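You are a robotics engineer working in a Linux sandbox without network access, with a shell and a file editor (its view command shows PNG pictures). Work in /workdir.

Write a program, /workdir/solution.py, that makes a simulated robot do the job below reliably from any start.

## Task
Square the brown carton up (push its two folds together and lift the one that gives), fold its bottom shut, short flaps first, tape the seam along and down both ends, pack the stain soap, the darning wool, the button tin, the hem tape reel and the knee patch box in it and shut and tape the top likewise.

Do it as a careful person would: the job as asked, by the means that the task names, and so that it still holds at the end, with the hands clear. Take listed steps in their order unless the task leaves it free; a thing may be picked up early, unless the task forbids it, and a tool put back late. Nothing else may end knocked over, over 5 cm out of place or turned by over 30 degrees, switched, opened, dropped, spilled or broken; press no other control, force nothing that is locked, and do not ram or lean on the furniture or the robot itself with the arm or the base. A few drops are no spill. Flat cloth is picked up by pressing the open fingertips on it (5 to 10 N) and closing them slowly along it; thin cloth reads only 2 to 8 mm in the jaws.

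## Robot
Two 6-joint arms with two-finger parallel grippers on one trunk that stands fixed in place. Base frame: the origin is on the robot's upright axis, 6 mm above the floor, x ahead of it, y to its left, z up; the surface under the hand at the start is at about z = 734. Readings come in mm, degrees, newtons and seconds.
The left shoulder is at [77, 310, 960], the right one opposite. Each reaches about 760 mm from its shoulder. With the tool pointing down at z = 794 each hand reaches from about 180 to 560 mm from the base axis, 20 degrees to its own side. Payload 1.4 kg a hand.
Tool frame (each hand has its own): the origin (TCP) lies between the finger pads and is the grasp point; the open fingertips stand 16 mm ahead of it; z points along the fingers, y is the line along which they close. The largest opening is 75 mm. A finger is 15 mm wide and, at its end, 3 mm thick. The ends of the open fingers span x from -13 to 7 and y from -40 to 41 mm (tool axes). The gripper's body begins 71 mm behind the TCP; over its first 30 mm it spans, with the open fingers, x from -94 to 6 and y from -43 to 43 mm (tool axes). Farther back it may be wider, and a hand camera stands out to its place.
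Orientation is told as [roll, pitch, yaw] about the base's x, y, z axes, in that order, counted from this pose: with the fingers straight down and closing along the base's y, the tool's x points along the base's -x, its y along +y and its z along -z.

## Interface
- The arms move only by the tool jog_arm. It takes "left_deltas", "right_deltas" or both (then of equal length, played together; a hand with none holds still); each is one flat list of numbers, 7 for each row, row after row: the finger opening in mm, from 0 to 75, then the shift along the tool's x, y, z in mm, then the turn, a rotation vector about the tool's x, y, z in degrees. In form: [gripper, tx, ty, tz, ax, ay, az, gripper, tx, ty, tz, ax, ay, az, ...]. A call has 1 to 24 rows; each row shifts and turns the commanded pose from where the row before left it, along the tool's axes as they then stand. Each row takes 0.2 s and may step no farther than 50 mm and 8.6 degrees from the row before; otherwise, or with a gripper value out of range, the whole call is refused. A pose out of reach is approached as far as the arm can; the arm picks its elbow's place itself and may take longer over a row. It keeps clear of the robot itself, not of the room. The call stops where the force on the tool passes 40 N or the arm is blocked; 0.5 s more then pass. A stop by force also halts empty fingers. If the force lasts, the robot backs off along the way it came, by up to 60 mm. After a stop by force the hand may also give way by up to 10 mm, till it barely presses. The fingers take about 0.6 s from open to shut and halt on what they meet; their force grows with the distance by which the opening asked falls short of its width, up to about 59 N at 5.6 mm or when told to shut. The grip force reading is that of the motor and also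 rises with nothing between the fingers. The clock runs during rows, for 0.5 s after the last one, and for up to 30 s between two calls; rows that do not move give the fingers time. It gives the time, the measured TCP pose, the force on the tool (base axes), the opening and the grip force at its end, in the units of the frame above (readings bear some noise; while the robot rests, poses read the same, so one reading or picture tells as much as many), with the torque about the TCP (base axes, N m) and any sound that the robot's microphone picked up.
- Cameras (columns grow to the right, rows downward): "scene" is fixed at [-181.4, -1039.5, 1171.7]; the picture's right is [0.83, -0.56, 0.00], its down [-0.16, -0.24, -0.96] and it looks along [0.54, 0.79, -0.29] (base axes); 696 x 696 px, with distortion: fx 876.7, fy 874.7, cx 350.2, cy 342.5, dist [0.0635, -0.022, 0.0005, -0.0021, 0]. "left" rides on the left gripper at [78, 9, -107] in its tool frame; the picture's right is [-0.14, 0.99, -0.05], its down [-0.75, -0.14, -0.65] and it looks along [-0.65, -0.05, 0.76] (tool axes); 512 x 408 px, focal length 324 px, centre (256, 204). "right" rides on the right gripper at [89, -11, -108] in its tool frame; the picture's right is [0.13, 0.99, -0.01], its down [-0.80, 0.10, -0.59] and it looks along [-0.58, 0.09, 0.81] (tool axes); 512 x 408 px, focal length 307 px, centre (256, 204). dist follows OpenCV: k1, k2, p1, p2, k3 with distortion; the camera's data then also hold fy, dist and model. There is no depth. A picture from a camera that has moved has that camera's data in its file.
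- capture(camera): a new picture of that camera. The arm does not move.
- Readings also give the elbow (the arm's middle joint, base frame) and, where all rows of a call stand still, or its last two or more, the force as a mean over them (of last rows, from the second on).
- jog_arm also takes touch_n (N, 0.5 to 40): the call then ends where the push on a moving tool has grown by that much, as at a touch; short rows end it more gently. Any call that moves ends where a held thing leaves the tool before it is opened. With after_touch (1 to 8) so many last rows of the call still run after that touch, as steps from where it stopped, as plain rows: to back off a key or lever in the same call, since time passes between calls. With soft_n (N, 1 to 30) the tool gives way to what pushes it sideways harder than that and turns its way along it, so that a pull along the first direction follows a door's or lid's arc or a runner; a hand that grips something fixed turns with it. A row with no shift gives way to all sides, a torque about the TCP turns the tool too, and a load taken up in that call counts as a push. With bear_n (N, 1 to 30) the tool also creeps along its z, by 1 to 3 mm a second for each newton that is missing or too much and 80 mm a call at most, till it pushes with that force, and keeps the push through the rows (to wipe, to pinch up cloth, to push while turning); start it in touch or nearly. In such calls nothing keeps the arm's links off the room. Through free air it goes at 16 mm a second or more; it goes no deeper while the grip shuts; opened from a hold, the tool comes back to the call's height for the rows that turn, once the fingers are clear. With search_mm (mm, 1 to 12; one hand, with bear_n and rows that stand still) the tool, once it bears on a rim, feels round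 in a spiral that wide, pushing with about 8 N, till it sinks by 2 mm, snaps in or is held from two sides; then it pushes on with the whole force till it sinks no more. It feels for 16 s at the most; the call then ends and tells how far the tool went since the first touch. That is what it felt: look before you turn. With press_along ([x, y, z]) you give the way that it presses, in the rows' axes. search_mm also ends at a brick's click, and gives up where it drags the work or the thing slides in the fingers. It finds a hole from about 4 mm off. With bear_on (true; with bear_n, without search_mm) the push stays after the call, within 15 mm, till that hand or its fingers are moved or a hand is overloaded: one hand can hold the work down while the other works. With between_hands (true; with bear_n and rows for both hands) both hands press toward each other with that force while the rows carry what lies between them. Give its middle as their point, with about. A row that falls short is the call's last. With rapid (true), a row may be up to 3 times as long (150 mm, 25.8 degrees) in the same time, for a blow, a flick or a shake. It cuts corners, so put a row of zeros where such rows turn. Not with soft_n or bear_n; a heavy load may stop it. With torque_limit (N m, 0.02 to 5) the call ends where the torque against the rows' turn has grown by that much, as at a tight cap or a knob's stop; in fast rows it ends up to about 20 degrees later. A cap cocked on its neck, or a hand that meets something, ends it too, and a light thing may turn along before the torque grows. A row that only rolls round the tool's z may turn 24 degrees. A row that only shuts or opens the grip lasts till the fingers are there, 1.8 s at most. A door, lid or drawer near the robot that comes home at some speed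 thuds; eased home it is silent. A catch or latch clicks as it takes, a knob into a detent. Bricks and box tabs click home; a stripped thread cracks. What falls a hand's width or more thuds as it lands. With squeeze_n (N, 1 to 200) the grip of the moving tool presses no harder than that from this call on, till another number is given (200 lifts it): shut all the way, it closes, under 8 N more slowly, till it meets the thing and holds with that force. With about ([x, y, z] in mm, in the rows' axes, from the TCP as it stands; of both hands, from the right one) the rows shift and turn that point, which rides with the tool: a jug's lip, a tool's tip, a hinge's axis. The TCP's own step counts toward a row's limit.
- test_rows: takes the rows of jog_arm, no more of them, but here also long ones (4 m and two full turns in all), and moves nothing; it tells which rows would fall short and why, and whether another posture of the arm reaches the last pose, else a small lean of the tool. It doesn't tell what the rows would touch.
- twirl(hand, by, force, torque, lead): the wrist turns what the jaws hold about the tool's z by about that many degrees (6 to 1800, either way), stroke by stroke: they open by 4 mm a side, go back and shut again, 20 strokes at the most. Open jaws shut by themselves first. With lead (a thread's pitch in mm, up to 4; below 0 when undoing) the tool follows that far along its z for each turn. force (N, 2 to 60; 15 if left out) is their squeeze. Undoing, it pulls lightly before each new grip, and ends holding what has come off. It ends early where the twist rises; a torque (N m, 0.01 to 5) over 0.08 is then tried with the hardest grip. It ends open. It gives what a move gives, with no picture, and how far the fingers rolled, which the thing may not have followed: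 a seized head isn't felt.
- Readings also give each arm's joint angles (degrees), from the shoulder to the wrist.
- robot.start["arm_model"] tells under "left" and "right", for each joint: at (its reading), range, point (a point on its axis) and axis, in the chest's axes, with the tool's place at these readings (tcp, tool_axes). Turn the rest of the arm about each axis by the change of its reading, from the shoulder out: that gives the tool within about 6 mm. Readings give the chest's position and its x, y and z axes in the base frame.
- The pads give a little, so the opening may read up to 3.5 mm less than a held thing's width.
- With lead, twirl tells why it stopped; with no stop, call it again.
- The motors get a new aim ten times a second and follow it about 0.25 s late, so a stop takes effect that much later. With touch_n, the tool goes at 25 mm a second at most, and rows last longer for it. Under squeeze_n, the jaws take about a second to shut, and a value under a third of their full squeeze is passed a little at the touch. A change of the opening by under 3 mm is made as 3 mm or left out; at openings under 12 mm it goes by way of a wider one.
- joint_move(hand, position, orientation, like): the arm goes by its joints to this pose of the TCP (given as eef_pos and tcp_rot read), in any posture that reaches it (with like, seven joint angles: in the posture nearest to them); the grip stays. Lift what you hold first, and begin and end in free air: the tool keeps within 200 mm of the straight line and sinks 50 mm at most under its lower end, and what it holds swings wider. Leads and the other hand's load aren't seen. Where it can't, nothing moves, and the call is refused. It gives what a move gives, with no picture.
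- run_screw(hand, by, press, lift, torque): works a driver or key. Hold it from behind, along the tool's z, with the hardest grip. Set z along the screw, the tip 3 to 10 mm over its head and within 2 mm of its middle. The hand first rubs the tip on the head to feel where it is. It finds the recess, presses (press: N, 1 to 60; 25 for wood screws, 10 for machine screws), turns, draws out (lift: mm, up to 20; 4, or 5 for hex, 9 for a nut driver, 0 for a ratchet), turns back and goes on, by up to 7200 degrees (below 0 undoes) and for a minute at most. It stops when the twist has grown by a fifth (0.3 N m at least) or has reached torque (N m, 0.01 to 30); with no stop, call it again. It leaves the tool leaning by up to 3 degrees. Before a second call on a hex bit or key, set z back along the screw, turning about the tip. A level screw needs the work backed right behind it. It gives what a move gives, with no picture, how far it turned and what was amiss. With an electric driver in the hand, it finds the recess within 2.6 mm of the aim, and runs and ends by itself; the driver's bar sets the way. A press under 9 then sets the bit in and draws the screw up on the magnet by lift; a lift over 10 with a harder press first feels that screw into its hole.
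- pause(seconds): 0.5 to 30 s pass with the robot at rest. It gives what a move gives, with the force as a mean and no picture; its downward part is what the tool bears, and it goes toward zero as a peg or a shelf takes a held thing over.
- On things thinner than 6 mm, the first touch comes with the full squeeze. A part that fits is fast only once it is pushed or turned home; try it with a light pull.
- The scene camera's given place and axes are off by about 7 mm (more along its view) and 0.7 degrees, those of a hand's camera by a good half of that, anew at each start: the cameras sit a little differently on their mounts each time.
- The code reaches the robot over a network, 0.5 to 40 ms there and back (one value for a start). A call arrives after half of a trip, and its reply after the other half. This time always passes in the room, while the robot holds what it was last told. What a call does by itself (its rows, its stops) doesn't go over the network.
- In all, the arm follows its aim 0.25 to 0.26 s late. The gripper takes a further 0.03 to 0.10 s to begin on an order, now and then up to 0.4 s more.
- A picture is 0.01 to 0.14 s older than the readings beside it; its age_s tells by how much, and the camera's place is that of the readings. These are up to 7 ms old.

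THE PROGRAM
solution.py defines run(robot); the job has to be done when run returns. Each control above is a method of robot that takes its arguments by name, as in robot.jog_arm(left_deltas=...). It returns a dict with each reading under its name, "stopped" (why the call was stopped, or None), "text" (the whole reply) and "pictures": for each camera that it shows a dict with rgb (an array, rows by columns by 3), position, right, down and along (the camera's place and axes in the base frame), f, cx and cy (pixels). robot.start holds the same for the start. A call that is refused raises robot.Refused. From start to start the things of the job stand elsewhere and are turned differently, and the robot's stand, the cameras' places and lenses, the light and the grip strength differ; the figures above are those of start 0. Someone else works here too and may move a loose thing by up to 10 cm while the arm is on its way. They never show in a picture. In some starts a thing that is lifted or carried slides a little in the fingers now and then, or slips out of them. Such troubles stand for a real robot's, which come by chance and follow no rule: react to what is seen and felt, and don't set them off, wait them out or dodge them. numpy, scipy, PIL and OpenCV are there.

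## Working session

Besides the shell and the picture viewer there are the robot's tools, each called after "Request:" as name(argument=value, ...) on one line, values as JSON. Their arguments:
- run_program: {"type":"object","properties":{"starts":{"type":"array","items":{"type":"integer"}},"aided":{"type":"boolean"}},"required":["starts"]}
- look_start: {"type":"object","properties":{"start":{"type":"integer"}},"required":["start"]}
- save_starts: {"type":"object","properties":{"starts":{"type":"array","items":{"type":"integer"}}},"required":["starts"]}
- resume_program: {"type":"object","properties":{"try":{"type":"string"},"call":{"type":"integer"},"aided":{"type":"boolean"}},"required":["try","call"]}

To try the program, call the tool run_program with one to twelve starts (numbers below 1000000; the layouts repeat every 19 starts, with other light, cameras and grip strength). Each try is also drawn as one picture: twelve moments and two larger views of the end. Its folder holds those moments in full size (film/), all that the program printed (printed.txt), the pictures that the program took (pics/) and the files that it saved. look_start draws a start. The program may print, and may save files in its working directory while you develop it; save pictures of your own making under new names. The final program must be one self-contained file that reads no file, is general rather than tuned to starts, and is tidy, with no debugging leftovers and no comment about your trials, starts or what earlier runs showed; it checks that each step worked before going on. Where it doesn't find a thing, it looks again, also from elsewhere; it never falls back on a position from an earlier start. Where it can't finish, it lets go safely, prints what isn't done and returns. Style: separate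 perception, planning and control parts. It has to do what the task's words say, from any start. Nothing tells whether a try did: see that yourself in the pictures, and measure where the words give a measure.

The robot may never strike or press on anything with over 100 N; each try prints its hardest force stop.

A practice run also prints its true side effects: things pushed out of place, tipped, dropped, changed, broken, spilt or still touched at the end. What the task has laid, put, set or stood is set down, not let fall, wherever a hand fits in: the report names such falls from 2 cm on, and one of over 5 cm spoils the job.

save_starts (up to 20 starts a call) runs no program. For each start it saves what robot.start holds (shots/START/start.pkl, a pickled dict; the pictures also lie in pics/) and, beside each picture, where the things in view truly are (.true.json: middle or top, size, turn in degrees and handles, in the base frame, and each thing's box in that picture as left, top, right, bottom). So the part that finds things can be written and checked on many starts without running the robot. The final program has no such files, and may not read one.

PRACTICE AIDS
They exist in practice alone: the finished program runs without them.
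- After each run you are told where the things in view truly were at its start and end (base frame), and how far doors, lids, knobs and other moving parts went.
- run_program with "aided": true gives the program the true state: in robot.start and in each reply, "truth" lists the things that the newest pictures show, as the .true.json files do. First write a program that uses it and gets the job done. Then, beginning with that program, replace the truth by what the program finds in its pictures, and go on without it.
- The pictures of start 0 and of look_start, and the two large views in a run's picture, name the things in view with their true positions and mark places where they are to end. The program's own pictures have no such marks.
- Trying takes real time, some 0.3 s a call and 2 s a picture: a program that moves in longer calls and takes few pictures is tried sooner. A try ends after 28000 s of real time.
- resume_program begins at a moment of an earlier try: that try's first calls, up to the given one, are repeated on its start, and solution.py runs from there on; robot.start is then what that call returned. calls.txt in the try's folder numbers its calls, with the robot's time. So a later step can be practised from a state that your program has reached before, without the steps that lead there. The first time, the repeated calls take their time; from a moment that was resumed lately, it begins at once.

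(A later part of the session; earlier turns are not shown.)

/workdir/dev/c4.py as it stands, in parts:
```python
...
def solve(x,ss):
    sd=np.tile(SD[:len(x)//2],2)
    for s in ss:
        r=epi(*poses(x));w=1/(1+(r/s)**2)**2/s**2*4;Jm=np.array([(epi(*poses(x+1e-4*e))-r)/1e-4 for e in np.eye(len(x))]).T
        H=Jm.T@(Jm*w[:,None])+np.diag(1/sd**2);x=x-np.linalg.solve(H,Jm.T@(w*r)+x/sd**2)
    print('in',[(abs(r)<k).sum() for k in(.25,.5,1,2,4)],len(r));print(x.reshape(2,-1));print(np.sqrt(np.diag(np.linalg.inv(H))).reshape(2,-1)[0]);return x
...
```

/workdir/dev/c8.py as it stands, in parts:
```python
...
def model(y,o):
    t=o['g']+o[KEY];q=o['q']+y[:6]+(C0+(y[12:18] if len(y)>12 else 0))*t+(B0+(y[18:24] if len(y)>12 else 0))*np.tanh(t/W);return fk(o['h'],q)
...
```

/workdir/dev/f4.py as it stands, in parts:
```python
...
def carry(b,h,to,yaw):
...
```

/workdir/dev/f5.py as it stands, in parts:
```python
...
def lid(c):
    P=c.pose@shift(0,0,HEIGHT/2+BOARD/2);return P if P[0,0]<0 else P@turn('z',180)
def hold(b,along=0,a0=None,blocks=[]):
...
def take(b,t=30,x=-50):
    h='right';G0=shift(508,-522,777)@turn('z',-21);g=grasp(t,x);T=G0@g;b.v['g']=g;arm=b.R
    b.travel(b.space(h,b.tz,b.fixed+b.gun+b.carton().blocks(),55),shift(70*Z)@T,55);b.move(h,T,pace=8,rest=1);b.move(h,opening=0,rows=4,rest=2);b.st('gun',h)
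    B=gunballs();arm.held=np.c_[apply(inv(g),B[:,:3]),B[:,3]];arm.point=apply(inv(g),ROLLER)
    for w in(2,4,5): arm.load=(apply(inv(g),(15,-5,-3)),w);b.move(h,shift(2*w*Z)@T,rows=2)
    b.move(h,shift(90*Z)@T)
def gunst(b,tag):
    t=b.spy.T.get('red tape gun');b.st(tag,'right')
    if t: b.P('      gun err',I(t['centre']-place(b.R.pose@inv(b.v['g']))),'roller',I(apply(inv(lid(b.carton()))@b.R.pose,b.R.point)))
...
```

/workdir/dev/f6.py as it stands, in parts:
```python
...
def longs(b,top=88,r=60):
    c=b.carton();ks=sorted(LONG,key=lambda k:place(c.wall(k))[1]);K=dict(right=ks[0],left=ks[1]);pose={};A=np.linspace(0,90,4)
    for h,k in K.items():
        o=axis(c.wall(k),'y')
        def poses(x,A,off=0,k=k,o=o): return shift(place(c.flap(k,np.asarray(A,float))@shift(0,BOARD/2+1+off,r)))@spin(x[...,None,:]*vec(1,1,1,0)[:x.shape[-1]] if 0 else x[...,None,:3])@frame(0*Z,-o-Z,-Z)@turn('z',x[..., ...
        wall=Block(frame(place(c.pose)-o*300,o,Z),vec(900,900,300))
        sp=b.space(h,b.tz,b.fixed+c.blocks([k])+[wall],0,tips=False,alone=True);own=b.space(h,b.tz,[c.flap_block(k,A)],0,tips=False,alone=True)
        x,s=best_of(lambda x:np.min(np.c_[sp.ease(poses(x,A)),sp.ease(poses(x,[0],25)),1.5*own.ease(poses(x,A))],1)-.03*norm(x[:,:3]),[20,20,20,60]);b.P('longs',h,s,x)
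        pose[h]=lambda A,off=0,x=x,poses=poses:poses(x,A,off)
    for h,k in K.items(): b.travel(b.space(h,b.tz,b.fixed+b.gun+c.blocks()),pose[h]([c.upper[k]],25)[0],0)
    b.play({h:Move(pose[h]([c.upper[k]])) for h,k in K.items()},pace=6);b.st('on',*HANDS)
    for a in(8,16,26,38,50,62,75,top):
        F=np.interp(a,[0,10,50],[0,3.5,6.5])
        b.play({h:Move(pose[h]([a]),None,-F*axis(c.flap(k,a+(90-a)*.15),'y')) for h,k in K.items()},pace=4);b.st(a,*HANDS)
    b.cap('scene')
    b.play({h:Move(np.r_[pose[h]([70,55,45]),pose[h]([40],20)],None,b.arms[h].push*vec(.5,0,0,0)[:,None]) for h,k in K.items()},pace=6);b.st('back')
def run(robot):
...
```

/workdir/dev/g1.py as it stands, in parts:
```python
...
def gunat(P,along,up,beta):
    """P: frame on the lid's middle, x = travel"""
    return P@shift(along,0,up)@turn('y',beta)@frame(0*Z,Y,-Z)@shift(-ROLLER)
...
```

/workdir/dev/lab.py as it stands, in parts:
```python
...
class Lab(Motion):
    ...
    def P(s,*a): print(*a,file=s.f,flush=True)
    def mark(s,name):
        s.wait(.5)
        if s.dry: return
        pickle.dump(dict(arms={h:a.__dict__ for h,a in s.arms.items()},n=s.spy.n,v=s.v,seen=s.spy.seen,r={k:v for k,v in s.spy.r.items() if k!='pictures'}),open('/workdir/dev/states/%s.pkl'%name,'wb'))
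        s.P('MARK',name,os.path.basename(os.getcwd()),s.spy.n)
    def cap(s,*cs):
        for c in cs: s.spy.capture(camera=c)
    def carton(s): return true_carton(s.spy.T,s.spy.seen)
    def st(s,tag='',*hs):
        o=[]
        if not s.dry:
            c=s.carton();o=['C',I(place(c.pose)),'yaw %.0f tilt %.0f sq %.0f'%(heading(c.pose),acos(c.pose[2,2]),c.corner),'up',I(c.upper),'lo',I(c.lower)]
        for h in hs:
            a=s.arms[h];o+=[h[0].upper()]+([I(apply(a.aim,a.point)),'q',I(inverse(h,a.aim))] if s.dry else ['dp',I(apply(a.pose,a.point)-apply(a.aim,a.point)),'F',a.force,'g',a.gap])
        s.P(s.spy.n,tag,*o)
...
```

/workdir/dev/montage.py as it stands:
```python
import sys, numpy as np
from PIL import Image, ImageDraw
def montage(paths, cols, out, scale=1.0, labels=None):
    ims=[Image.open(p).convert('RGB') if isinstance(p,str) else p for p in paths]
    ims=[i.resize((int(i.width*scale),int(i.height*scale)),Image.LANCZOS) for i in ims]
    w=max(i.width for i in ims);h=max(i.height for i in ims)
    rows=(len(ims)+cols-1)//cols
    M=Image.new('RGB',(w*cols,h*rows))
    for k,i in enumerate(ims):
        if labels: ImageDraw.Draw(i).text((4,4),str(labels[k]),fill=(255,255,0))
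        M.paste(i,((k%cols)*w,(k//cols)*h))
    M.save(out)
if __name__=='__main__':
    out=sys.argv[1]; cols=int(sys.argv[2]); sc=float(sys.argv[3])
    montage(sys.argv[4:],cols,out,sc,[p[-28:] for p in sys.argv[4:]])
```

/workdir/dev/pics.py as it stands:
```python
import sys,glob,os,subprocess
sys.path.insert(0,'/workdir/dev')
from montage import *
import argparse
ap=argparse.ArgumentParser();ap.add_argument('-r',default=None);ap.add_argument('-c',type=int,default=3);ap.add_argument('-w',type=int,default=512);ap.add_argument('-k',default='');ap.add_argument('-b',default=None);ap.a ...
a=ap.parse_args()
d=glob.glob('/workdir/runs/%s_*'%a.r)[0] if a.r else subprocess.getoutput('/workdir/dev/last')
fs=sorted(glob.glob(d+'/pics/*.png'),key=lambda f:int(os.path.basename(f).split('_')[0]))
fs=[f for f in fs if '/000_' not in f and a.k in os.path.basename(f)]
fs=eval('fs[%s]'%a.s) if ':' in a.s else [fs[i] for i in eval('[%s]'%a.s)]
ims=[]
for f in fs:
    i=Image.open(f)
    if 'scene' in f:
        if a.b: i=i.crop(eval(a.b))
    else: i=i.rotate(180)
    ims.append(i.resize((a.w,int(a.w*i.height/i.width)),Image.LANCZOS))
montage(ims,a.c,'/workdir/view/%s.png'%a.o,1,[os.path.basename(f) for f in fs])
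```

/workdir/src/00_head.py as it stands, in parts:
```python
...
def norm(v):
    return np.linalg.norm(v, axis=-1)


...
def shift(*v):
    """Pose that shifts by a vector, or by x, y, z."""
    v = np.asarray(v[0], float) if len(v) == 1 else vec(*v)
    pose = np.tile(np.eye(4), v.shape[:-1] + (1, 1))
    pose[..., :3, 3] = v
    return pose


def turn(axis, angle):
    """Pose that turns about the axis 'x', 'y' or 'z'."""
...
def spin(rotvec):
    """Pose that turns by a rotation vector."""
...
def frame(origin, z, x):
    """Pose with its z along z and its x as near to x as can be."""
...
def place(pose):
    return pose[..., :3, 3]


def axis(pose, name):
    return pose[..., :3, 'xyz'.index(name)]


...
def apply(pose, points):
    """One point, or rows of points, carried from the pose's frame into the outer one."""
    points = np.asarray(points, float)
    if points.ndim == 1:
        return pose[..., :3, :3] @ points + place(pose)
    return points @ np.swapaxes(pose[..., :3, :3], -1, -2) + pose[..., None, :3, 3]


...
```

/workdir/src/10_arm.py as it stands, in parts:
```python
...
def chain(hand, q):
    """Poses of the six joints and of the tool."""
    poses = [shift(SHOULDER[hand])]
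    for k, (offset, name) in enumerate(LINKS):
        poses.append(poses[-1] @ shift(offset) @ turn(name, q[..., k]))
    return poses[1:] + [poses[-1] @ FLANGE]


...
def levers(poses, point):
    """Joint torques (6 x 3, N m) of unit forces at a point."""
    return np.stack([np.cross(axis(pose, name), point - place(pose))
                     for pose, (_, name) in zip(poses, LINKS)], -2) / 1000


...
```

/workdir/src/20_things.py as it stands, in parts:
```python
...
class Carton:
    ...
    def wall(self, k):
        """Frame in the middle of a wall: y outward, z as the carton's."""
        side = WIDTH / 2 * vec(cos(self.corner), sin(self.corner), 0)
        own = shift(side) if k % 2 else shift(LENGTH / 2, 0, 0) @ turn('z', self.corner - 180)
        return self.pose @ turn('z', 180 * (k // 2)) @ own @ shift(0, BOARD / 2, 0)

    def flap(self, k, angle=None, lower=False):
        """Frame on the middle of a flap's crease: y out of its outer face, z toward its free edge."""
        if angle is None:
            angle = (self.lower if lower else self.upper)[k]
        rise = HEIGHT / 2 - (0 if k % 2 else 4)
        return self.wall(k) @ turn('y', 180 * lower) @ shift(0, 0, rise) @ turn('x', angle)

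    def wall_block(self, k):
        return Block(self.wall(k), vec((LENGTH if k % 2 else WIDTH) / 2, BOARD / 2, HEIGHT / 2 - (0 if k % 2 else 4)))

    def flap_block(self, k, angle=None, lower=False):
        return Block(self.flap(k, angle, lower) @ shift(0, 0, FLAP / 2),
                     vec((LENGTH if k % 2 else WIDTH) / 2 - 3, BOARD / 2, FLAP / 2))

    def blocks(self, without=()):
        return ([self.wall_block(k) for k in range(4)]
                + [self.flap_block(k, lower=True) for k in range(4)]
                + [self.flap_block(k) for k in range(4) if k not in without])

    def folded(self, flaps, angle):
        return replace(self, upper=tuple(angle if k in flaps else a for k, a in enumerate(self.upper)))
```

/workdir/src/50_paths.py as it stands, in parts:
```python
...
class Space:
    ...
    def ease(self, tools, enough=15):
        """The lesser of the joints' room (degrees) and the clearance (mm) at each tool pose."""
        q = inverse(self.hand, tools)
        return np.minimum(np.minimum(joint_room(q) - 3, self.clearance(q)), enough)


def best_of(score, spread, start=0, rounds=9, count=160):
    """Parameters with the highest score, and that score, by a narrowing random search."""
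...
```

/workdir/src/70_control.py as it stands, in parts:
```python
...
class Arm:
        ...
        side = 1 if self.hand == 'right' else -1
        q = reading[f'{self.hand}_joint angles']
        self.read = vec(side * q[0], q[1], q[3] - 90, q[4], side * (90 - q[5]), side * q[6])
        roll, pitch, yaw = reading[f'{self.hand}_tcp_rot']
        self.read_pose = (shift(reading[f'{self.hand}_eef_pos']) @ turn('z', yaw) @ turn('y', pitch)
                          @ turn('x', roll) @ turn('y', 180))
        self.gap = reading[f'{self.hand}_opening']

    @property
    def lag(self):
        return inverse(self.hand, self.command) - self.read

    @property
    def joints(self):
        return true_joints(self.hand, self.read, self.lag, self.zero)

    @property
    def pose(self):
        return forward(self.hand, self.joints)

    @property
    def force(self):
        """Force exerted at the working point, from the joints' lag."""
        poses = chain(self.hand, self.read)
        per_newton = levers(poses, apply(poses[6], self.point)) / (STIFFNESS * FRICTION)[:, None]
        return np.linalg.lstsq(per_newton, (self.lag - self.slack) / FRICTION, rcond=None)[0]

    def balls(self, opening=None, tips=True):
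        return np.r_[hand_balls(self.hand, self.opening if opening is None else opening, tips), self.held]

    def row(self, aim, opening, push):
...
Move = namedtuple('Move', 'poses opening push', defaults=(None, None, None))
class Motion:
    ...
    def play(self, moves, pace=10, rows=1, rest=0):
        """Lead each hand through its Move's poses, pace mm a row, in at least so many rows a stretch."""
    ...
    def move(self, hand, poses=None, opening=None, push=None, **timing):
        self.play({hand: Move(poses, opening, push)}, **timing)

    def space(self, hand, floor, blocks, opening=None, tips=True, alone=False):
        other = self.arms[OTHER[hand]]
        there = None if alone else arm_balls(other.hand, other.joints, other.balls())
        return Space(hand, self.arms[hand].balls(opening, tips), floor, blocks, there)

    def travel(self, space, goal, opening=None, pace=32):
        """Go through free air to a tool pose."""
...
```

View /workdir/view/a.png

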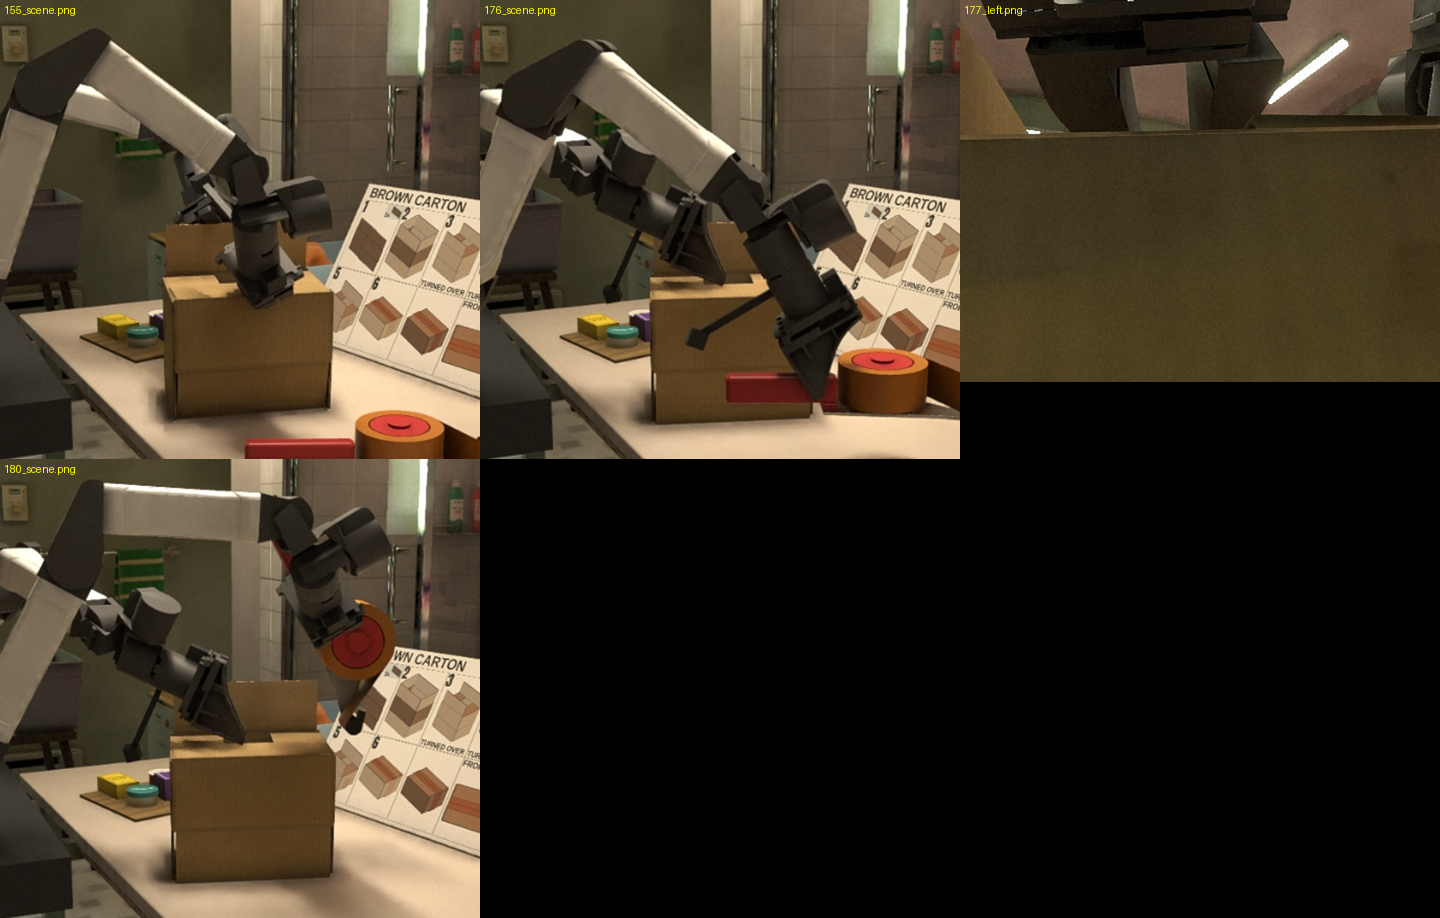

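View /workdir/start0/pics/000_scene.png

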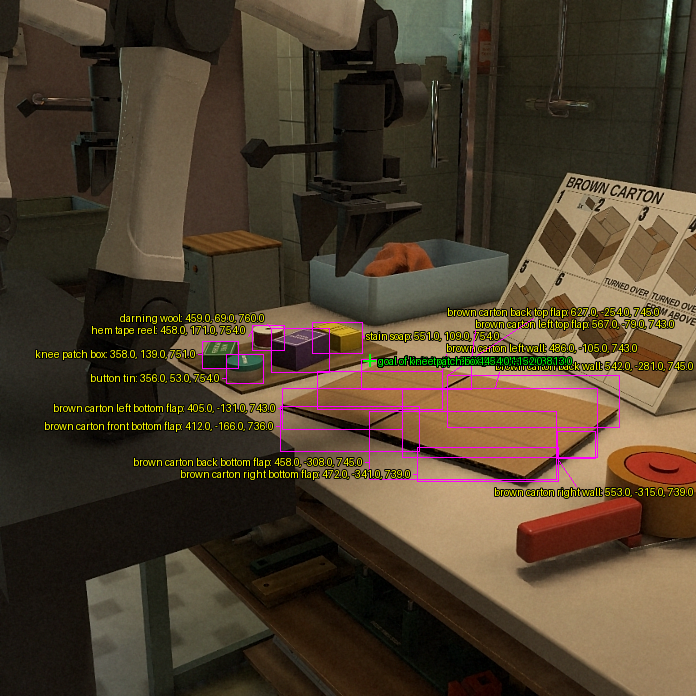

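```bash
cd /workdir; python3 - <<'E'
import re
p='src/70_control.py';s=open(p).read()
s=s.replace('''    def balls(self, opening=None''','''    @property
    def tip(self):
        return apply(self.pose, self.point)

    @property
    def miss(self):
        """What the working point lacks of its aim."""
        return apply(self.aim, self.point) - self.tip

    def spring(self, way):
        """The force that moves the working point this way against the arm's softness."""
        lever = levers(chain(self.hand, self.joints), self.tip)
        return np.linalg.solve(lever.T @ (lever * np.radians(1000) / STIFFNESS[:, None]), way)

    def balls(self, opening=None''')
open(p,'w').write(s)
p='dev/f6.py';s=open(p).read()
a=s.index("    for a in(8,16");b=s.index("    b.cap('scene')\n    b.play")
s=s[:a]+'''    model=lambda k,a:-np.interp(a,[0,10,30],[0,3.5,6])*axis(c.flap(k,a),'y');last=0
    for a in(4,8,12,17,23,30,38,46,55,65,76,top):
        mv={}
        for h,k in K.items():
            arm=b.arms[h];F=arm.push+.7*arm.spring(arm.miss)+model(k,a)-model(k,last);F*=min(1,13/norm(F));mv[h]=Move(pose[h]([a]),None,F)
        b.play(mv,pace=4,rows=2);last=a;b.st(a,*HANDS)
'''+s[b:]
open(p,'w').write(s)
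E
python3 dev/lab.py f6 turned | tail -30; dev/use f6
```

```text
longs right 14.639395317440135 [  0.2  -7.9  -9.  157.5]
longs left 14.824362679390166 [-4.1 -2.8  3.1 50.3]
112 on L [ 479 -130  985] q [-38  44 -38  49 -37  96] R [ 453 -291  985] q [-22  24   0  65  47  59]
113 4 L [ 478 -136  985] q [-39  45 -40  49 -37  95] R [ 453 -285  985] q [-21  23   0  64  47  60]
114 8 L [ 478 -140  985] q [-39  46 -41  50 -36  95] R [ 454 -281  985] q [-21  23   1  63  47  61]
115 12 L [ 477 -144  984] q [-40  47 -42  50 -36  94] R [ 454 -276  984] q [-20  23   2  62  47  62]
116 17 L [ 477 -150  983] q [-40  48 -43  50 -36  94] R [ 455 -271  983] q [-19  22   3  61  47  63]
117 23 L [ 476 -156  981] q [-41  49 -44  50 -36  93] R [ 456 -265  981] q [-18  22   4  59  47  65]
118 30 L [ 475 -162  978] q [-41  50 -46  50 -35  92] R [ 457 -259  978] q [-17  21   5  57  47  66]
119 38 L [ 474 -169  974] q [-42  51 -47  49 -35  92] R [ 457 -252  974] q [-16  21   6  55  47  68]
120 46 L [ 474 -176  968] q [-42  52 -48  49 -34  91] R [ 458 -245  969] q [-15  21   8  52  47  69]
121 55 L [ 473 -182  962] q [-43  53 -48  47 -34  91] R [ 459 -239  962] q [-14  21  10  50  46  70]
122 65 L [ 472 -188  953] q [-44  54 -47  46 -34  90] R [ 460 -233  953] q [-13  21  12  47  46  72]
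123 76 L [ 472 -192  942] q [-44  54 -46  44 -34  90] R [ 460 -229  942] q [-13  21  13  44  46  73]
124 88 L [ 471 -194  930] q [-44  55 -43  41 -33  90] R [ 461 -227  930] q [-12  22  15  41  46  73]
126 back
131 gun R [ 467 -525  761] q [-30  38  17   5   4  -8]
hold 13.837557513063828 [-7.7 29. ]
138 on L [ 466 -210  972] q [-60  55 -48  31  39 -26]
139 56 L [ 466 -210  964] q [-60  55 -46  29  39 -26]
140 64 L [ 466 -210  956] q [-60  55 -43  27  39 -26]
141 73 L [ 466 -210  946] q [-60  55 -41  25  39 -26]
142 81 L [ 466 -210  937] q [-60  55 -39  23  39 -26]
143 90 L [ 466 -210  927] q [-60  55 -37  20  39 -26]
148 ready R [ 615 -229  937] q [-10  39 -40  68  61  85]
```

Request:
resume_program(try="030_start7", call=107, aided=true)

```text
start 7: the program ran to its end; ended at 296 s after 42 calls; force stops 0; side effects: parcel front bottom is still touched; parcel gun is still touched; parcel back bottom is still touched; picture: runs/033_start7/film.png
truly, at the start (base frame, mm): brown carton middle [497.0, -123.0, 749.0], turned -88.0 degrees; stain soap middle [374.0, 167.0, 768.0], turned 13.0 degrees; brown carton inside top [452.0, -125.0, 826.0], turned -88.0 degrees; darning wool middle [472.0, 114.0, 774.0], turned 96.0 degrees; button tin middle [396.0, 86.0, 767.0], turned 166.0 degrees; hem tape reel middle [459.0, 180.0, 768.0], turned -138.0 degrees; knee patch box middle [573.0, 154.0, 765.0], turned 73.0 degrees; brown carton left bottom flap middle [411.0, -91.0, 756.0], turned to 0.0 degrees (shut 90.0, open 0.0); brown carton front bottom flap middle [408.0, -126.0, 749.0], turned to 0.0 degrees (shut 90.0, open 0.0); brown carton left wall middle [495.0, -88.0, 756.0], turned to 2.0 degrees (shut 90.0, open 0.0);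 brown carton back bottom flap middle [413.0, -276.0, 759.0], turned to 0.0 degrees (shut 90.0, open 0.0); brown carton right bottom flap middle [418.0, -311.0, 752.0], turned to -0.0 degrees (shut 90.0, open 0.0); brown carton back wall middle [502.0, -273.0, 759.0], turned to 178.0 degrees (shut 90.0, open 0.0); brown carton left top flap middle [580.0, -85.0, 756.0], turned to 0.0 degrees (shut 90.0, open 0.0); brown carton front top flap middle [585.0, -120.0, 749.0], turned to 0.0 degrees (shut 90.0, open 0.0); brown carton right wall middle [503.0, -308.0, 752.0], turned to 2.0 degrees (shut 90.0, open 0.0)
truly, at the end (base frame, mm): brown carton middle [460.0, -180.0, 870.0], turned 173.0 degrees; stain soap middle [374.0, 167.0, 768.0], turned 13.0 degrees; darning wool middle [472.0, 114.0, 774.0], turned 96.0 degrees; button tin middle [396.0, 86.0, 767.0], turned 166.0 degrees; hem tape reel middle [459.0, 180.0, 768.0], turned -138.0 degrees; knee patch box middle [573.0, 154.0, 765.0], turned 73.0 degrees; brown carton back bottom flap middle [440.0, -313.0, 958.0], turned to 27.0 degrees (shut 90.0, open 0.0); red tape gun middle [573.0, -262.0, 1098.0], turned -8.0 degrees; brown carton front bottom flap middle [458.0, -200.0, 952.0], turned to 35.3 degrees (shut 90.0, open 0.0); brown carton right bottom flap middle [376.0, -247.0, 921.0], turned to 86.5 degrees (shut 90.0, open 0.0); brown carton left bottom flap middle [522.0, -263.0, 921.0], turned to 87.2 degrees (shut 90.0, open 0.0); brown carton back wall middle [438.0, -332.0, 874.0], turned to 91.4 degrees (shut 90.0, open 0.0); brown carton right wall middle [338.0, -243.0, 872.0], turned to 88.6 degrees (shut 90.0, open 0.0); brown carton left wall middle [560.0, -270.0, 872.0], turned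 to 88.6 degrees (shut 90.0, open 0.0); brown carton back top flap middle [437.0, -335.0, 785.0], turned to -1.3 degrees (shut 90.0, open 0.0); brown carton front top flap middle [458.0, -195.0, 784.0], turned to 18.6 degrees (shut 90.0, open 0.0)
truly, parts that move: brown carton left bottom flap turns from 90 (shut) to 0 (open) degrees: 0 at the start, 0 to 90 on the way, 87.2 at the end; brown carton front bottom flap turns from 90 (shut) to 0 (open) degrees: 0 at the start, -1.5 to 35.3 on the way, 35.3 at the end; brown carton left wall turns from 90 (shut) to 0 (open) degrees: 2 at the start, 2 to 89.4 on the way, 88.6 at the end; brown carton back bottom flap turns from 90 (shut) to 0 (open) degrees: 0 at the start, -1.6 to 90.3 on the way, 27 at the end; brown carton right bottom flap turns from 90 (shut) to 0 (open) degrees: -0 at the start, -0 to 90 on the way, 86.5 at the end; brown carton back wall turns from 90 (shut) to 0 (open) degrees: 178 at the start, 90.6 to 178 on the way, 91.4 at the end; brown carton left top flap turns from 90 (shut) to 0 (open) degrees: 0 at the start, 0 to 1.3 on the way, 1.3 at the end; brown carton front top flap turns from 90 (shut) to 0 (open) degrees: 0 at the start, -1.6 to 18.6 on the way, 18.6 at the end
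```

```bash
cd /workdir; cat $(dev/last)/log.txt; python3 dev/pics.py -b 80,60,540,500 -w 480
```

```text
longs right 14.64088164994557 [ -0.   -8.6  -8.3 159.4]
longs left 14.824362679390166 [-4.1 -2.8  3.1 50.3]
112 on C [ 466 -208  876] yaw 173 tilt 1 sq 87 up [84  0 81  0] lo [0 1 1 1] L dp [-1  3  3] F [ 0.1 -0.8 -1.3] g 0.0 R dp [ 0 -3 -3] F [0.6 0.7 0.1] g 0.0
113 4 C [ 466 -207  874] yaw 172 tilt 0 sq 88 up [84  6 81  3] lo [0 1 1 1] L dp [0 3 0] F [ 0.3 -2.9 -1.7] g 0.0 R dp [ 0 -2 -3] F [ 0.5  2.6 -0. ] g 0.0
114 8 C [ 466 -207  874] yaw 171 tilt 0 sq 88 up [84 10 81  7] lo [0 1 1 1] L dp [ 1  2 -2] F [ 0.1 -4.6 -1.9] g 0.0 R dp [0 0 0] F [ 0.7  4.  -0.5] g 0.0
115 12 C [ 466 -207  874] yaw 171 tilt 0 sq 89 up [84 14 81 10] lo [0 1 1 1] L dp [3 0 0] F [-0.1 -5.6 -2.3] g 0.0 R dp [1 0 0] F [ 0.6  4.7 -0.9] g 0.0
116 17 C [ 466 -208  874] yaw 171 tilt 0 sq 89 up [84 17 81 13] lo [0 1 1 1] L dp [1 3 0] F [-0.6 -6.  -2.7] g 0.0 R dp [0 0 1] F [ 1.   5.6 -1.7] g 0.0
117 23 C [ 465 -208  874] yaw 170 tilt 0 sq 89 up [84 22 81 15] lo [0 1 1 0] L dp [ 4  7 -5] F [-0.9 -7.5 -3.2] g 0.0 R dp [0 0 1] F [ 1.3  6.4 -2.9] g 0.0
118 30 C [ 466 -208  874] yaw 171 tilt 0 sq 89 up [84 23 81 16] lo [0 1 1 0] L dp [10 13 -9] F [-1.4 -9.9 -4.4] g 0.0 R dp [-1 -5  3] F [ 3.1  9.8 -5.9] g 0.0
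119 38 C [ 466 -208  874] yaw 171 tilt 0 sq 89 up [84 26 82 18] lo [0 0 1 1] L dp [13 18 -5] F [ -1.9 -12.   -5.4] g 0.0 R dp [-1 -7  6] F [ 4.8 12.7 -8.8] g 0.0
120 46 C [ 466 -210  874] yaw 171 tilt 0 sq 89 up [87 37 84 17] lo [ 0  3  1 -1] L dp [14 22 -5] F [ -2.  -15.   -7.1] g 0.0 R dp [ 0 -4  5] F [ 4.5 12.5 -9.1] g 0.0
121 55 C [ 443 -279  874] yaw 172 tilt 0 sq 88 up [89 58 86 11] lo [ 0  3  1 -2] L dp [-34 -25 -14] F [-2.3 -2.1  1.8] g 0.0 R dp [-4  9 -2] F [ 1.5  3.7 -3. ] g 0.0
122 65 C [ 443 -281  874] yaw 173 tilt 0 sq 88 up [89 63 87  7] lo [ 0  3  1 -2] L dp [-27 -17 -10] F [ 0.4 -0.3  0.5] g 0.0 R dp [-4  6  0] F [ 2.6  2.3 -4.2] g 0.0
123 76 C [ 443 -281  874] yaw 173 tilt 0 sq 88 up [89 72 88  6] lo [ 0  3  1 -2] L dp [-12  -6 -15] F [-0.1  2.3  1.8] g 0.0 R dp [-2  6  0] F [ 3.   0.3 -4.4] g 0.0
124 88 C [ 443 -283  874] yaw 173 tilt 0 sq 88 up [90 90 90  6] lo [ 0  3  1 -2] L dp [  3   8 -13] F [-0.3  2.6  2.2] g 0.0 R dp [-1  3  4] F [ 3.1 -0.4 -5.2] g 0.0
126 back C [ 444 -285  874] yaw 173 tilt 0 sq 87 up [89 46 87  6] lo [ 0  2  1 -1]
MARK long 033_start7 127
131 gun C [ 444 -285  874] yaw 173 tilt 0 sq 87 up [89 46 87  6] lo [ 0  2  1 -1] R dp [0 0 2] F [ 0.8 -0.5 -1.5] g 21.8
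hold 7.408972290751155 [-45.   26.5]
138 on C [ 444 -285  874] yaw 173 tilt 0 sq 87 up [89 46 87  6] lo [ 0  2  1 -1] L dp [ 3 -2 -6] F [-1.8  2.3  1.3] g 74.9
139 23 C [ 444 -284  874] yaw 173 tilt 0 sq 87 up [89 46 87  6] lo [0 1 1 0] L dp [ 2 -3  0] F [-1.5  2.  -2.3] g 74.9
140 39 C [ 444 -283  874] yaw 173 tilt 0 sq 87 up [89 46 87  6] lo [0 1 1 0] L dp [ 1 -3  9] F [-0.2  0.4 -6.5] g 74.9
141 56 C [ 445 -283  874] yaw 173 tilt 0 sq 88 up [89 47 87  7] lo [0 1 1 0] L dp [ 3 -3 21] F [  1.5  -2.1 -11. ] g 61.8
142 73 C [ 445 -282  874] yaw 173 tilt 0 sq 88 up [88 46 87 12] lo [0 1 1 1] L dp [ 4 -7 37] F [  3.1  -4.4 -15.6] g 37.4
143 90 C [ 449 -260  873] yaw 173 tilt 1 sq 88 up [87 28 87 33] lo [ 0  0  1 16] L dp [ 6 -7 46] F [  3.4  -4.9 -19.2] g 27.2
148 ready C [ 449 -256  872] yaw 173 tilt 2 sq 89 up [86 27 87 35] lo [ 0 -1  1 19] R dp [ 2 -1  8] F [0.1 0.5 4.2] g 21.8
      gun err [-3 10  7] roller [-152    6   18]
MARK ready 033_start7 149
```

```bash
cd /workdir; cat > dev/f7.py <<'E'
from f6 import *
def tuck(b,h,k,tops,r=55):
    c=b.carton();A=np.linspace(80,max(tops),3);arm=b.arms[h]
    def poses(x,A,off=0): return shift(place(c.flap(k,np.asarray(A,float))@shift(0,BOARD/2+off,r)))@spin(x[...,None,:3])@frame(0*Z,-Z,-X)@shift(-TIP)
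    sp=b.space(h,b.tz,b.fixed+c.blocks([k]),0,tips=False,alone=True);own=b.space(h,b.tz,[c.flap_block(k,A)],0,tips=False,alone=True)
    x,s=best_of(lambda x:np.min(np.c_[sp.ease(poses(x,A)),sp.ease(poses(x,[80],20)),2*own.ease(poses(x,A))],1)-.03*norm(x),[20,20,40]);b.P('tuck',k,s,x)
    b.travel(b.space(h,b.tz,b.fixed+b.gun+c.blocks()),poses(x,[80],20)[0],0)
    for top in tops:
        A=np.linspace(80,top,6);b.move(h,poses(x,A),push=-Z*np.clip((A-84)/8,0,7)[:,None],pace=6,rest=1);b.st(top,h)
        A=np.linspace(top,70,6);b.move(h,poses(x,A),push=-Z*np.clip((A-95)/8,0,5)[:,None],pace=5);b.st('rest')
    b.move(h,poses(x,[70],15))
def run(robot):
    b=Lab(robot,'turned');tuck(b,'right',0,(92,100,115));tuck(b,'right',2,(130,130,100));b.mark('tucked')
    longs(b);b.mark('long')
    if b.dry: c=b.carton();b.carton=lambda:c.folded(LONG,47)
    take(b);hold(b,0);b.cap('scene','left')
    if b.dry: b.carton=lambda:c.folded(LONG,90)
    c=b.carton();P=lid(c)
    b.travel(b.space('right',b.tz,b.fixed+c.blocks(),22),gunat(P,-150,10,28)@b.v['g'],pace=20);b.cap('scene');gunst(b,'ready');b.mark('ready')
E
python3 dev/lab.py f7 turned | head -20; dev/use f7
```

```text
tuck 0 14.792350563701662 [ 1.4 -6.8  0.1]
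109 92 R [ 409 -206  921] q [14 21 -2 63  0 14]
110 rest
111 100 R [ 409 -206  913] q [14 22  0 62  0 14]
112 rest
113 115 R [ 405 -205  899] q [14 21  3 58  0 14]
114 rest
tuck 2 14.500918991541404 [  2.7 -16.4  -0.2]
117 130 R [ 534 -217  887] q [  9  41 -23  56   0   9]
118 rest
119 130 R [ 534 -217  887] q [  9  41 -23  56   0   9]
120 rest
121 100 R [ 523 -215  913] q [ 10  38 -24  60   0  10]
122 rest
longs right 14.639395317440135 [  0.2  -7.9  -9.  157.5]
longs left 14.824362679390166 [-4.1 -2.8  3.1 50.3]
129 on L [ 479 -130  985] q [-38  44 -38  49 -37  96] R [ 453 -291  985] q [-22  24   0  65  47  59]
130 4 L [ 478 -136  985] q [-39  45 -40  49 -37  95] R [ 453 -285  985] q [-21  23   0  64  47  60]
131 8 L [ 478 -140  985] q [-39  46 -41  50 -36  95] R [ 454 -281  985] q [-21  23   1  63  47  61]
132 12 L [ 477 -144  984] q [-40  47 -42  50 -36  94] R [ 454 -276  984] q [-20  23   2  62  47  62]Traceback (most recent call last):
  File "/workdir/dev/lab.py", line 78, in <module>
    import importlib; getattr(importlib.import_module(sys.argv[1]),(sys.argv[3:] or ['run'])[0])(Dry(sys.argv[2]))
                      ~~~~~~~~~~~~~~~~~~~~~~~~~~~~~~~~~~~~~~~~~~~~~~~~~~~~~~~~~~~~~~~~~~~~~~~~~~^^^^^^^^^^^^^^^^^^
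  File "/workdir/dev/f7.py", line 14, in run
    longs(b);b.mark('long')
    ~~~~~^^^
  File "/workdir/dev/f6.py", line 18, in longs
    b.play(mv,pace=4,rows=2);last=a;b.st(a,*HANDS)
                                    ~~~~^^^^^^^^^^
  File "/workdir/dev/lab.py", line 47, in st
    s.P(s.spy.n,tag,*o)
    ~~~^^^^^^^^^^^^^^^^
  File "/workdir/dev/lab.py", line 32, in P
    def P(s,*a): print(*a,file=s.f,flush=True)
                 ~~~~~^^^^^^^^^^^^^^^^^^^^^^^^
BrokenPipeError: [Errno 32] Broken pipe
Exception ignored on flushing sys.stdout:
BrokenPipeError: [Errno 32] Broken pipe
```

Request:
resume_program(try="030_start7", call=107, aided=true)

```text
start 7: the program crashed; ended at 328 s after 53 calls; force stops 0; side effects: parcel gun is still touched; parcel front bottom is still touched; picture: runs/034_start7/film.png
truly, at the start (base frame, mm): brown carton middle [497.0, -123.0, 749.0], turned -88.0 degrees; stain soap middle [374.0, 167.0, 768.0], turned 13.0 degrees; brown carton inside top [452.0, -125.0, 826.0], turned -88.0 degrees; darning wool middle [472.0, 114.0, 774.0], turned 96.0 degrees; button tin middle [396.0, 86.0, 767.0], turned 166.0 degrees; hem tape reel middle [459.0, 180.0, 768.0], turned -138.0 degrees; knee patch box middle [573.0, 154.0, 765.0], turned 73.0 degrees; brown carton left bottom flap middle [411.0, -91.0, 756.0], turned to 0.0 degrees (shut 90.0, open 0.0); brown carton front bottom flap middle [408.0, -126.0, 749.0], turned to 0.0 degrees (shut 90.0, open 0.0); brown carton left wall middle [495.0, -88.0, 756.0], turned to 2.0 degrees (shut 90.0, open 0.0); brown carton back bottom flap middle [413.0, -276.0, 759.0], turned to 0.0 degrees (shut 90.0, open 0.0); brown carton right bottom flap middle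 [418.0, -311.0, 752.0], turned to -0.0 degrees (shut 90.0, open 0.0); brown carton back wall middle [502.0, -273.0, 759.0], turned to 178.0 degrees (shut 90.0, open 0.0); brown carton left top flap middle [580.0, -85.0, 756.0], turned to 0.0 degrees (shut 90.0, open 0.0); brown carton front top flap middle [585.0, -120.0, 749.0], turned to 0.0 degrees (shut 90.0, open 0.0); brown carton right wall middle [503.0, -308.0, 752.0], turned to 2.0 degrees (shut 90.0, open 0.0)
truly, at the end (base frame, mm): brown carton middle [475.0, -213.0, 874.0], turned 174.0 degrees; stain soap middle [374.0, 167.0, 768.0], turned 13.0 degrees; darning wool middle [472.0, 114.0, 774.0], turned 96.0 degrees; button tin middle [396.0, 86.0, 767.0], turned 166.0 degrees; hem tape reel middle [459.0, 180.0, 768.0], turned -138.0 degrees; knee patch box middle [573.0, 154.0, 765.0], turned 73.0 degrees; brown carton front bottom flap middle [474.0, -224.0, 962.0], turned to 16.1 degrees (shut 90.0, open 0.0); brown carton back bottom flap middle [460.0, -338.0, 951.0], turned to 47.4 degrees (shut 90.0, open 0.0); red tape gun middle [503.0, -517.0, 857.0], turned -21.0 degrees; brown carton right bottom flap middle [393.0, -282.0, 923.0], turned to 87.4 degrees (shut 90.0, open 0.0); brown carton back wall middle [457.0, -366.0, 874.0], turned to 90.8 degrees (shut 90.0, open 0.0); brown carton right wall middle [355.0, -278.0, 874.0], turned to 89.2 degrees (shut 90.0, open 0.0); brown carton back top flap middle [457.0, -366.0, 785.0], turned to -0.1 degrees (shut 90.0, open 0.0); brown carton front top flap middle [475.0, -214.0, 785.0], turned to 0.7 degrees (shut 90.0, open 0.0); brown carton right top flap middle [355.0, -277.0, 789.0], turned to 0.2 degrees (shut 90.0, open 0.0);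 carton leaflet middle [823.0, -141.0, 880.0], turned -76.0 degrees
truly, parts that move: brown carton left bottom flap turns from 90 (shut) to 0 (open) degrees: 0 at the start, 0 to 128.6 on the way, 86 at the end; brown carton front bottom flap turns from 90 (shut) to 0 (open) degrees: 0 at the start, -1.5 to 18.1 on the way, 16.1 at the end; brown carton left wall turns from 90 (shut) to 0 (open) degrees: 2 at the start, 2 to 89.5 on the way, 89.2 at the end; brown carton back bottom flap turns from 90 (shut) to 0 (open) degrees: 0 at the start, -1.6 to 90.3 on the way, 47.4 at the end; brown carton right bottom flap turns from 90 (shut) to 0 (open) degrees: -0 at the start, -0 to 122.8 on the way, 87.4 at the end; brown carton back wall turns from 90 (shut) to 0 (open) degrees: 178 at the start, 90.5 to 178 on the way, 90.8 at the end; brown carton left top flap turns from 90 (shut) to 0 (open) degrees: 0 at the start, 0 to 1.3 on the way, 1.3 at the end; brown carton front top flap turns from 90 (shut) to 0 (open) degrees: 0 at the start, -1.9 to 1.6 on the way, 0.7 at the end
Traceback (most recent call last):
  File "/workdir/dev/f7.py", line 16, in run
    take(b);hold(b,0);b.cap('scene','left')
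            ~~~~^^^^^
  File "/workdir/dev/f5.py", line 14, in hold
    b.move(h,*geo(x,[a]),push=-Z*14*((a-a0+1)/(91-a0)),pace=4,rows=3);b.st('%.0f'%a,h)
    ~~~~~~^^^^^^^^^^^^^^^^^^^^^^^^^^^^^^^^^^^^^^^^^^^^^^^^^^^^^^^^^^^
  File "/workdir/src/70_control.py", line 135, in move
    self.play({hand: Move(poses, opening, push)}, **timing)
    ~~~~~~~~~^^^^^^^^^^^^^^^^^^^^^^^^^^^^^^^^^^^^^^^^^^^^^^
  File "/workdir/src/70_control.py", line 132, in play
    raise Trouble(f"a move was cut short ({reply['stopped'] or 'out of reach'})")
lab.Trouble: a move was cut short (stopped in row 6 (left hand): the arm was blocked (hand on something outside); the commanded pose is now the measured one)
```

```bash
cd /workdir; cat $(dev/last)/log.txt; python3 dev/pics.py -b 80,60,540,500 -w 480
```

```text
tuck 0 14.792350563701662 [ 1.4 -6.8  0.1]
109 92 C [ 466 -211  874] yaw 173 tilt 0 sq 87 up [84 -2 81 -2] lo [0 1 1 1] R dp [-2  1  2] F [ 0.5 -0.  -2. ] g 0.0
110 rest C [ 466 -211  874] yaw 173 tilt 0 sq 87 up [84 -2 81 -2] lo [0 1 1 1]
111 100 C [ 466 -211  874] yaw 173 tilt 0 sq 87 up [101  -2  81  -2] lo [0 1 1 1] R dp [-2  0 -1] F [ 0.1  0.  -1.3] g 0.0
112 rest C [ 466 -211  874] yaw 173 tilt 0 sq 87 up [84 -2 81 -2] lo [0 1 1 1]
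113 115 C [ 466 -211  874] yaw 173 tilt 0 sq 87 up [123  -2  81  -2] lo [0 1 1 1] R dp [-1  0 -2] F [ 0.2  0.  -3.5] g 0.0
114 rest C [ 466 -209  874] yaw 173 tilt 0 sq 87 up [84 -2 81 -2] lo [0 1 1 1]
tuck 2 14.50082315684957 [  2.3 -16.5  -0.8]
117 130 C [ 466 -209  874] yaw 173 tilt 0 sq 87 up [ 84  -2 129  -2] lo [0 1 1 1] R dp [-13  -2 -16] F [ 0.2 -0.1 -1.6] g 0.0
118 rest C [ 477 -211  874] yaw 173 tilt 0 sq 87 up [84 -2 93 -1] lo [0 1 1 1]
119 130 C [ 478 -211  874] yaw 173 tilt 0 sq 87 up [ 84  -2 120  -1] lo [0 1 1 1] R dp [-12  -1 -16] F [ 0.5 -0.2 -2. ] g 0.0
120 rest C [ 487 -212  874] yaw 172 tilt 0 sq 87 up [84 -2 80 -1] lo [0 1 1 1]
121 100 C [ 487 -212  874] yaw 173 tilt 0 sq 87 up [84 -2 86 -1] lo [0 1 1 1] R dp [ -7  -2 -10] F [0.2 0.1 0.5] g 0.0
122 rest C [ 490 -212  874] yaw 173 tilt 0 sq 87 up [84 -2 80 -1] lo [0 1 1 1]
MARK tucked 034_start7 124
longs right 14.659925581094987 [ -0.4  -8.2  -7.8 182.8]
longs left 14.710118607775621 [-7.5 -2.9  5.4 54.4]
129 on C [ 490 -210  875] yaw 173 tilt 1 sq 88 up [84  1 80  0] lo [0 1 1 1] L dp [0 2 4] F [ 0.1 -0.7 -0.9] g 0.0 R dp [ 0 -2 -4] F [0.1 0.5 0.1] g 0.0
130 4 C [ 488 -207  874] yaw 171 tilt 0 sq 88 up [84  5 80  3] lo [0 1 1 1] L dp [ 0  4 -1] F [ 0.2 -2.9 -1.6] g 0.0 R dp [ 0 -2 -2] F [1.  2.4 0.2] g 0.0
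131 8 C [ 488 -208  874] yaw 171 tilt 0 sq 88 up [84 10 80  7] lo [0 1 1 1] L dp [2 2 0] F [ 0.5 -5.2 -2.3] g 0.0 R dp [-1  1  1] F [ 0.9  3.5 -0.3] g 0.0
132 12 C [ 488 -208  874] yaw 170 tilt 0 sq 89 up [84 13 80 10] lo [0 1 1 1] L dp [ 1  2 -1] F [ 0.  -5.8 -2.2] g 0.0 R dp [0 1 1] F [ 1.3  4.3 -1.1] g 0.0
133 17 C [ 488 -208  874] yaw 170 tilt 0 sq 89 up [84 16 80 13] lo [0 1 1 1] L dp [ 3  3 -2] F [ 0.1 -7.1 -3.1] g 0.0 R dp [0 0 2] F [ 1.8  5.2 -2.2] g 0.0
134 23 C [ 487 -209  874] yaw 170 tilt 0 sq 90 up [84 20 81 15] lo [0 1 1 1] L dp [ 4  5 -1] F [-0.5 -7.9 -3.4] g 0.0 R dp [ 0 -1  2] F [ 2.1  6.5 -3.6] g 0.0
135 30 C [ 487 -209  874] yaw 170 tilt 0 sq 89 up [84 22 81 15] lo [0 1 1 1] L dp [  9  13 -11] F [-1.3 -9.9 -4.1] g 0.0 R dp [-1 -4  4] F [ 3.7  9.2 -6.2] g 0.0
136 38 C [ 488 -209  874] yaw 170 tilt 0 sq 89 up [84 24 82 16] lo [0 1 1 1] L dp [12 18 -3] F [ -1.1 -12.6  -5.4] g 0.0 R dp [-1 -8  7] F [ 6.1 12.4 -9.5] g 0.0
137 46 C [ 488 -208  874] yaw 170 tilt 0 sq 89 up [85 28 82 18] lo [0 0 1 2] L dp [19 24 -8] F [ -2.1 -14.8  -5.9] g 0.0 R dp [ -1 -10  11] F [  8.6  15.5 -12.6] g 0.0
138 55 C [ 485 -245  874] yaw 164 tilt 0 sq 88 up [89 60 86  8] lo [ 0  2  1 -2] L dp [  1  10 -25] F [ -3.5 -11.1  -2.4] g 0.0 R dp [ 1 -6 -4] F [ 3.6  8.8 -5.5] g 0.0
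139 65 C [ 470 -294  874] yaw 173 tilt 0 sq 87 up [89 66 87  1] lo [ 0  2  1 -2] L dp [-42 -25 -13] F [-1.9 -1.7  3.1] g 0.0 R dp [ 0  4 -2] F [ 1.7  4.6 -2.9] g 0.0
140 76 C [ 470 -292  874] yaw 173 tilt 0 sq 87 up [90 86 89 -1] lo [0 2 1 0] L dp [-27 -20  -7] F [0.1 0.6 1.1] g 0.0 R dp [ 2  2 -6] F [ 1.4  2.7 -3.1] g 0.0
141 88 C [ 470 -290  874] yaw 172 tilt 0 sq 87 up [90 90 90  0] lo [0 2 1 2] L dp [-7 -5 -3] F [0.3 1.4 0.8] g 0.0 R dp [4 1 7] F [ 1.7  1.5 -3.4] g 0.0
143 back C [ 470 -291  874] yaw 173 tilt 0 sq 87 up [89 47 87  2] lo [0 0 1 1]
MARK long 034_start7 144
148 gun C [ 470 -291  874] yaw 173 tilt 0 sq 87 up [89 47 87  2] lo [0 0 1 1] R dp [1 1 2] F [ 0.3 -0.3 -0.6] g 21.8
hold 4.459897863281329 [-44.2  22.3]
155 on C [ 470 -291  874] yaw 173 tilt 0 sq 87 up [89 47 87  3] lo [0 0 1 1] L dp [ 1  0 -4] F [-0.6  0.7  0.7] g 74.9
156 20 C [ 470 -291  874] yaw 173 tilt 0 sq 87 up [89 47 87  3] lo [0 0 1 1] L dp [ 1 -2  1] F [-1.8  2.5 -2.4] g 74.9
157 37 C [ 470 -291  874] yaw 173 tilt 0 sq 88 up [89 47 87  3] lo [0 0 1 1] L dp [ 1 -2 10] F [-0.7  1.  -6.2] g 74.9
158 55 C [ 470 -291  874] yaw 173 tilt 0 sq 88 up [89 47 87  4] lo [0 0 1 1] L dp [ 2 -2 24] F [  1.6  -2.2 -10.8] g 64.0
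159 72 C [ 467 -290  874] yaw 173 tilt 0 sq 88 up [88 46 85 13] lo [0 0 1 1] L dp [ 7 -3 41] F [  3.   -4.3 -15.3] g 37.4
  # 160 ['stops so far: 1', 'stopped in row 6 (left hand): the arm was blocked (hand on something outside); the commanded pose is now the measured one']
```

```bash
cd /workdir
cat > dev/f7.py <<'E'
from f6 import *
from f4 import carry
def tuck(b,h,k,top=149,r=58):
    c=b.carton();best=None;half=(180-top)/2;g=2*r*sin(half)+2*BOARD*cos(half);G=62
    for side in(0,180):
        def poses(x,up,side=side):
            up=np.asarray(up,float);x=x[...,None,:];lean=half+x[...,2]
            return shift(up[:,None]*Z+np.interp(up,[0,50],[0,8])[:,None]*-axis(c.wall(k),'y'))@c.flap(k,180-half)@shift(x[...,0],0,r*cos(half))@turn('x',-x[...,2]*np.interp(up,[0,50],[1,1]))@turn('y',x[...,1])@turn('z',side)@shift(-TIP)
        sp=b.space(h,b.tz,b.fixed+[c.flap_block(j) for j in LONG]+[c.wall_block(j) for j in LONG],G,alone=True)
        x,s=best_of(lambda x:sp.ease(poses(x,[0,30,80])).min(1)-.02*abs(x[:,0])-.02*abs(x[:,1])-.03*x[:,2]**2,[20,20,5])
        if best is None or s>best[0]: best=(s,x,poses)
    s,x,poses=best;b.P('tuck',k,s,x,g)
    b.travel(b.space(h,b.tz,b.fixed+b.gun+c.blocks(),G),poses(x,[80])[0],G)
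    b.move(h,poses(x,[50,25,0]),push=-Z*vec(1,3,3.5)[:,None],pace=7,rest=1);b.st('in',h)
    b.move(h,opening=g,push=-Z*2.5,rows=4,rest=1);b.st('squeezed',h);b.cap('scene')
    b.move(h,opening=G,rows=2);b.move(h,poses(x,[25,50,80]),push=-Z*vec(1,0,0)[:,None],pace=8);b.st()
def run(robot):
    b=Lab(robot,'s2');tuck(b,'right',2);tuck(b,'right',0);b.mark('tucked');carry(b,'right',(470,-215),172);b.mark('turned')
    if b.dry: c=b.carton();c=replace(c,pose=shift(470,-215,874)@turn('z',172));b.carton=lambda:c
    longs(b);b.mark('long')
    if b.dry: c=b.carton();b.carton=lambda:c.folded(LONG,47)
    if min(b.carton().upper)<35: return
    take(b);hold(b,0);b.cap('scene','left')
    if b.dry: b.carton=lambda:c.folded(LONG,90)
    c=b.carton();P=lid(c)
    b.travel(b.space('right',b.tz,b.fixed+c.blocks(),22),gunat(P,-150,10,28)@b.v['g'],pace=20);b.cap('scene');gunst(b,'ready');b.mark('ready')
E
python3 dev/lab.py f7 s2 >/tmp/o; head -12 /tmp/o; dev/use f7
```

```text
tuck 2 14.530393553047288 [ 0.  23.5  0.1] 37.745064797538156
99 in R [436 -89 867] q [ 38  36  -9  54 -27  36]
100 squeezed R [436 -89 867] q [ 38  36  -9  54 -27  36]
103 
tuck 0 14.621980440247466 [  6.4 -12.5   0.1] 37.745064797538156
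105 in R [ 428 -282  867] q [-5 20 14 43 15  2]
106 squeezed R [ 428 -282  867] q [-5 20 14 43 15  2]
109 
carry 10.949877703673772 [  0.4 -31.3  -5.8] 3 -97.01805775113053
114 pinched R [ 353 -180  975] q [ 12  -2  16  62  29 -75]
116 there R [ 485 -134  975] q [ 28  25 -16  57 -22  29]
119 
```

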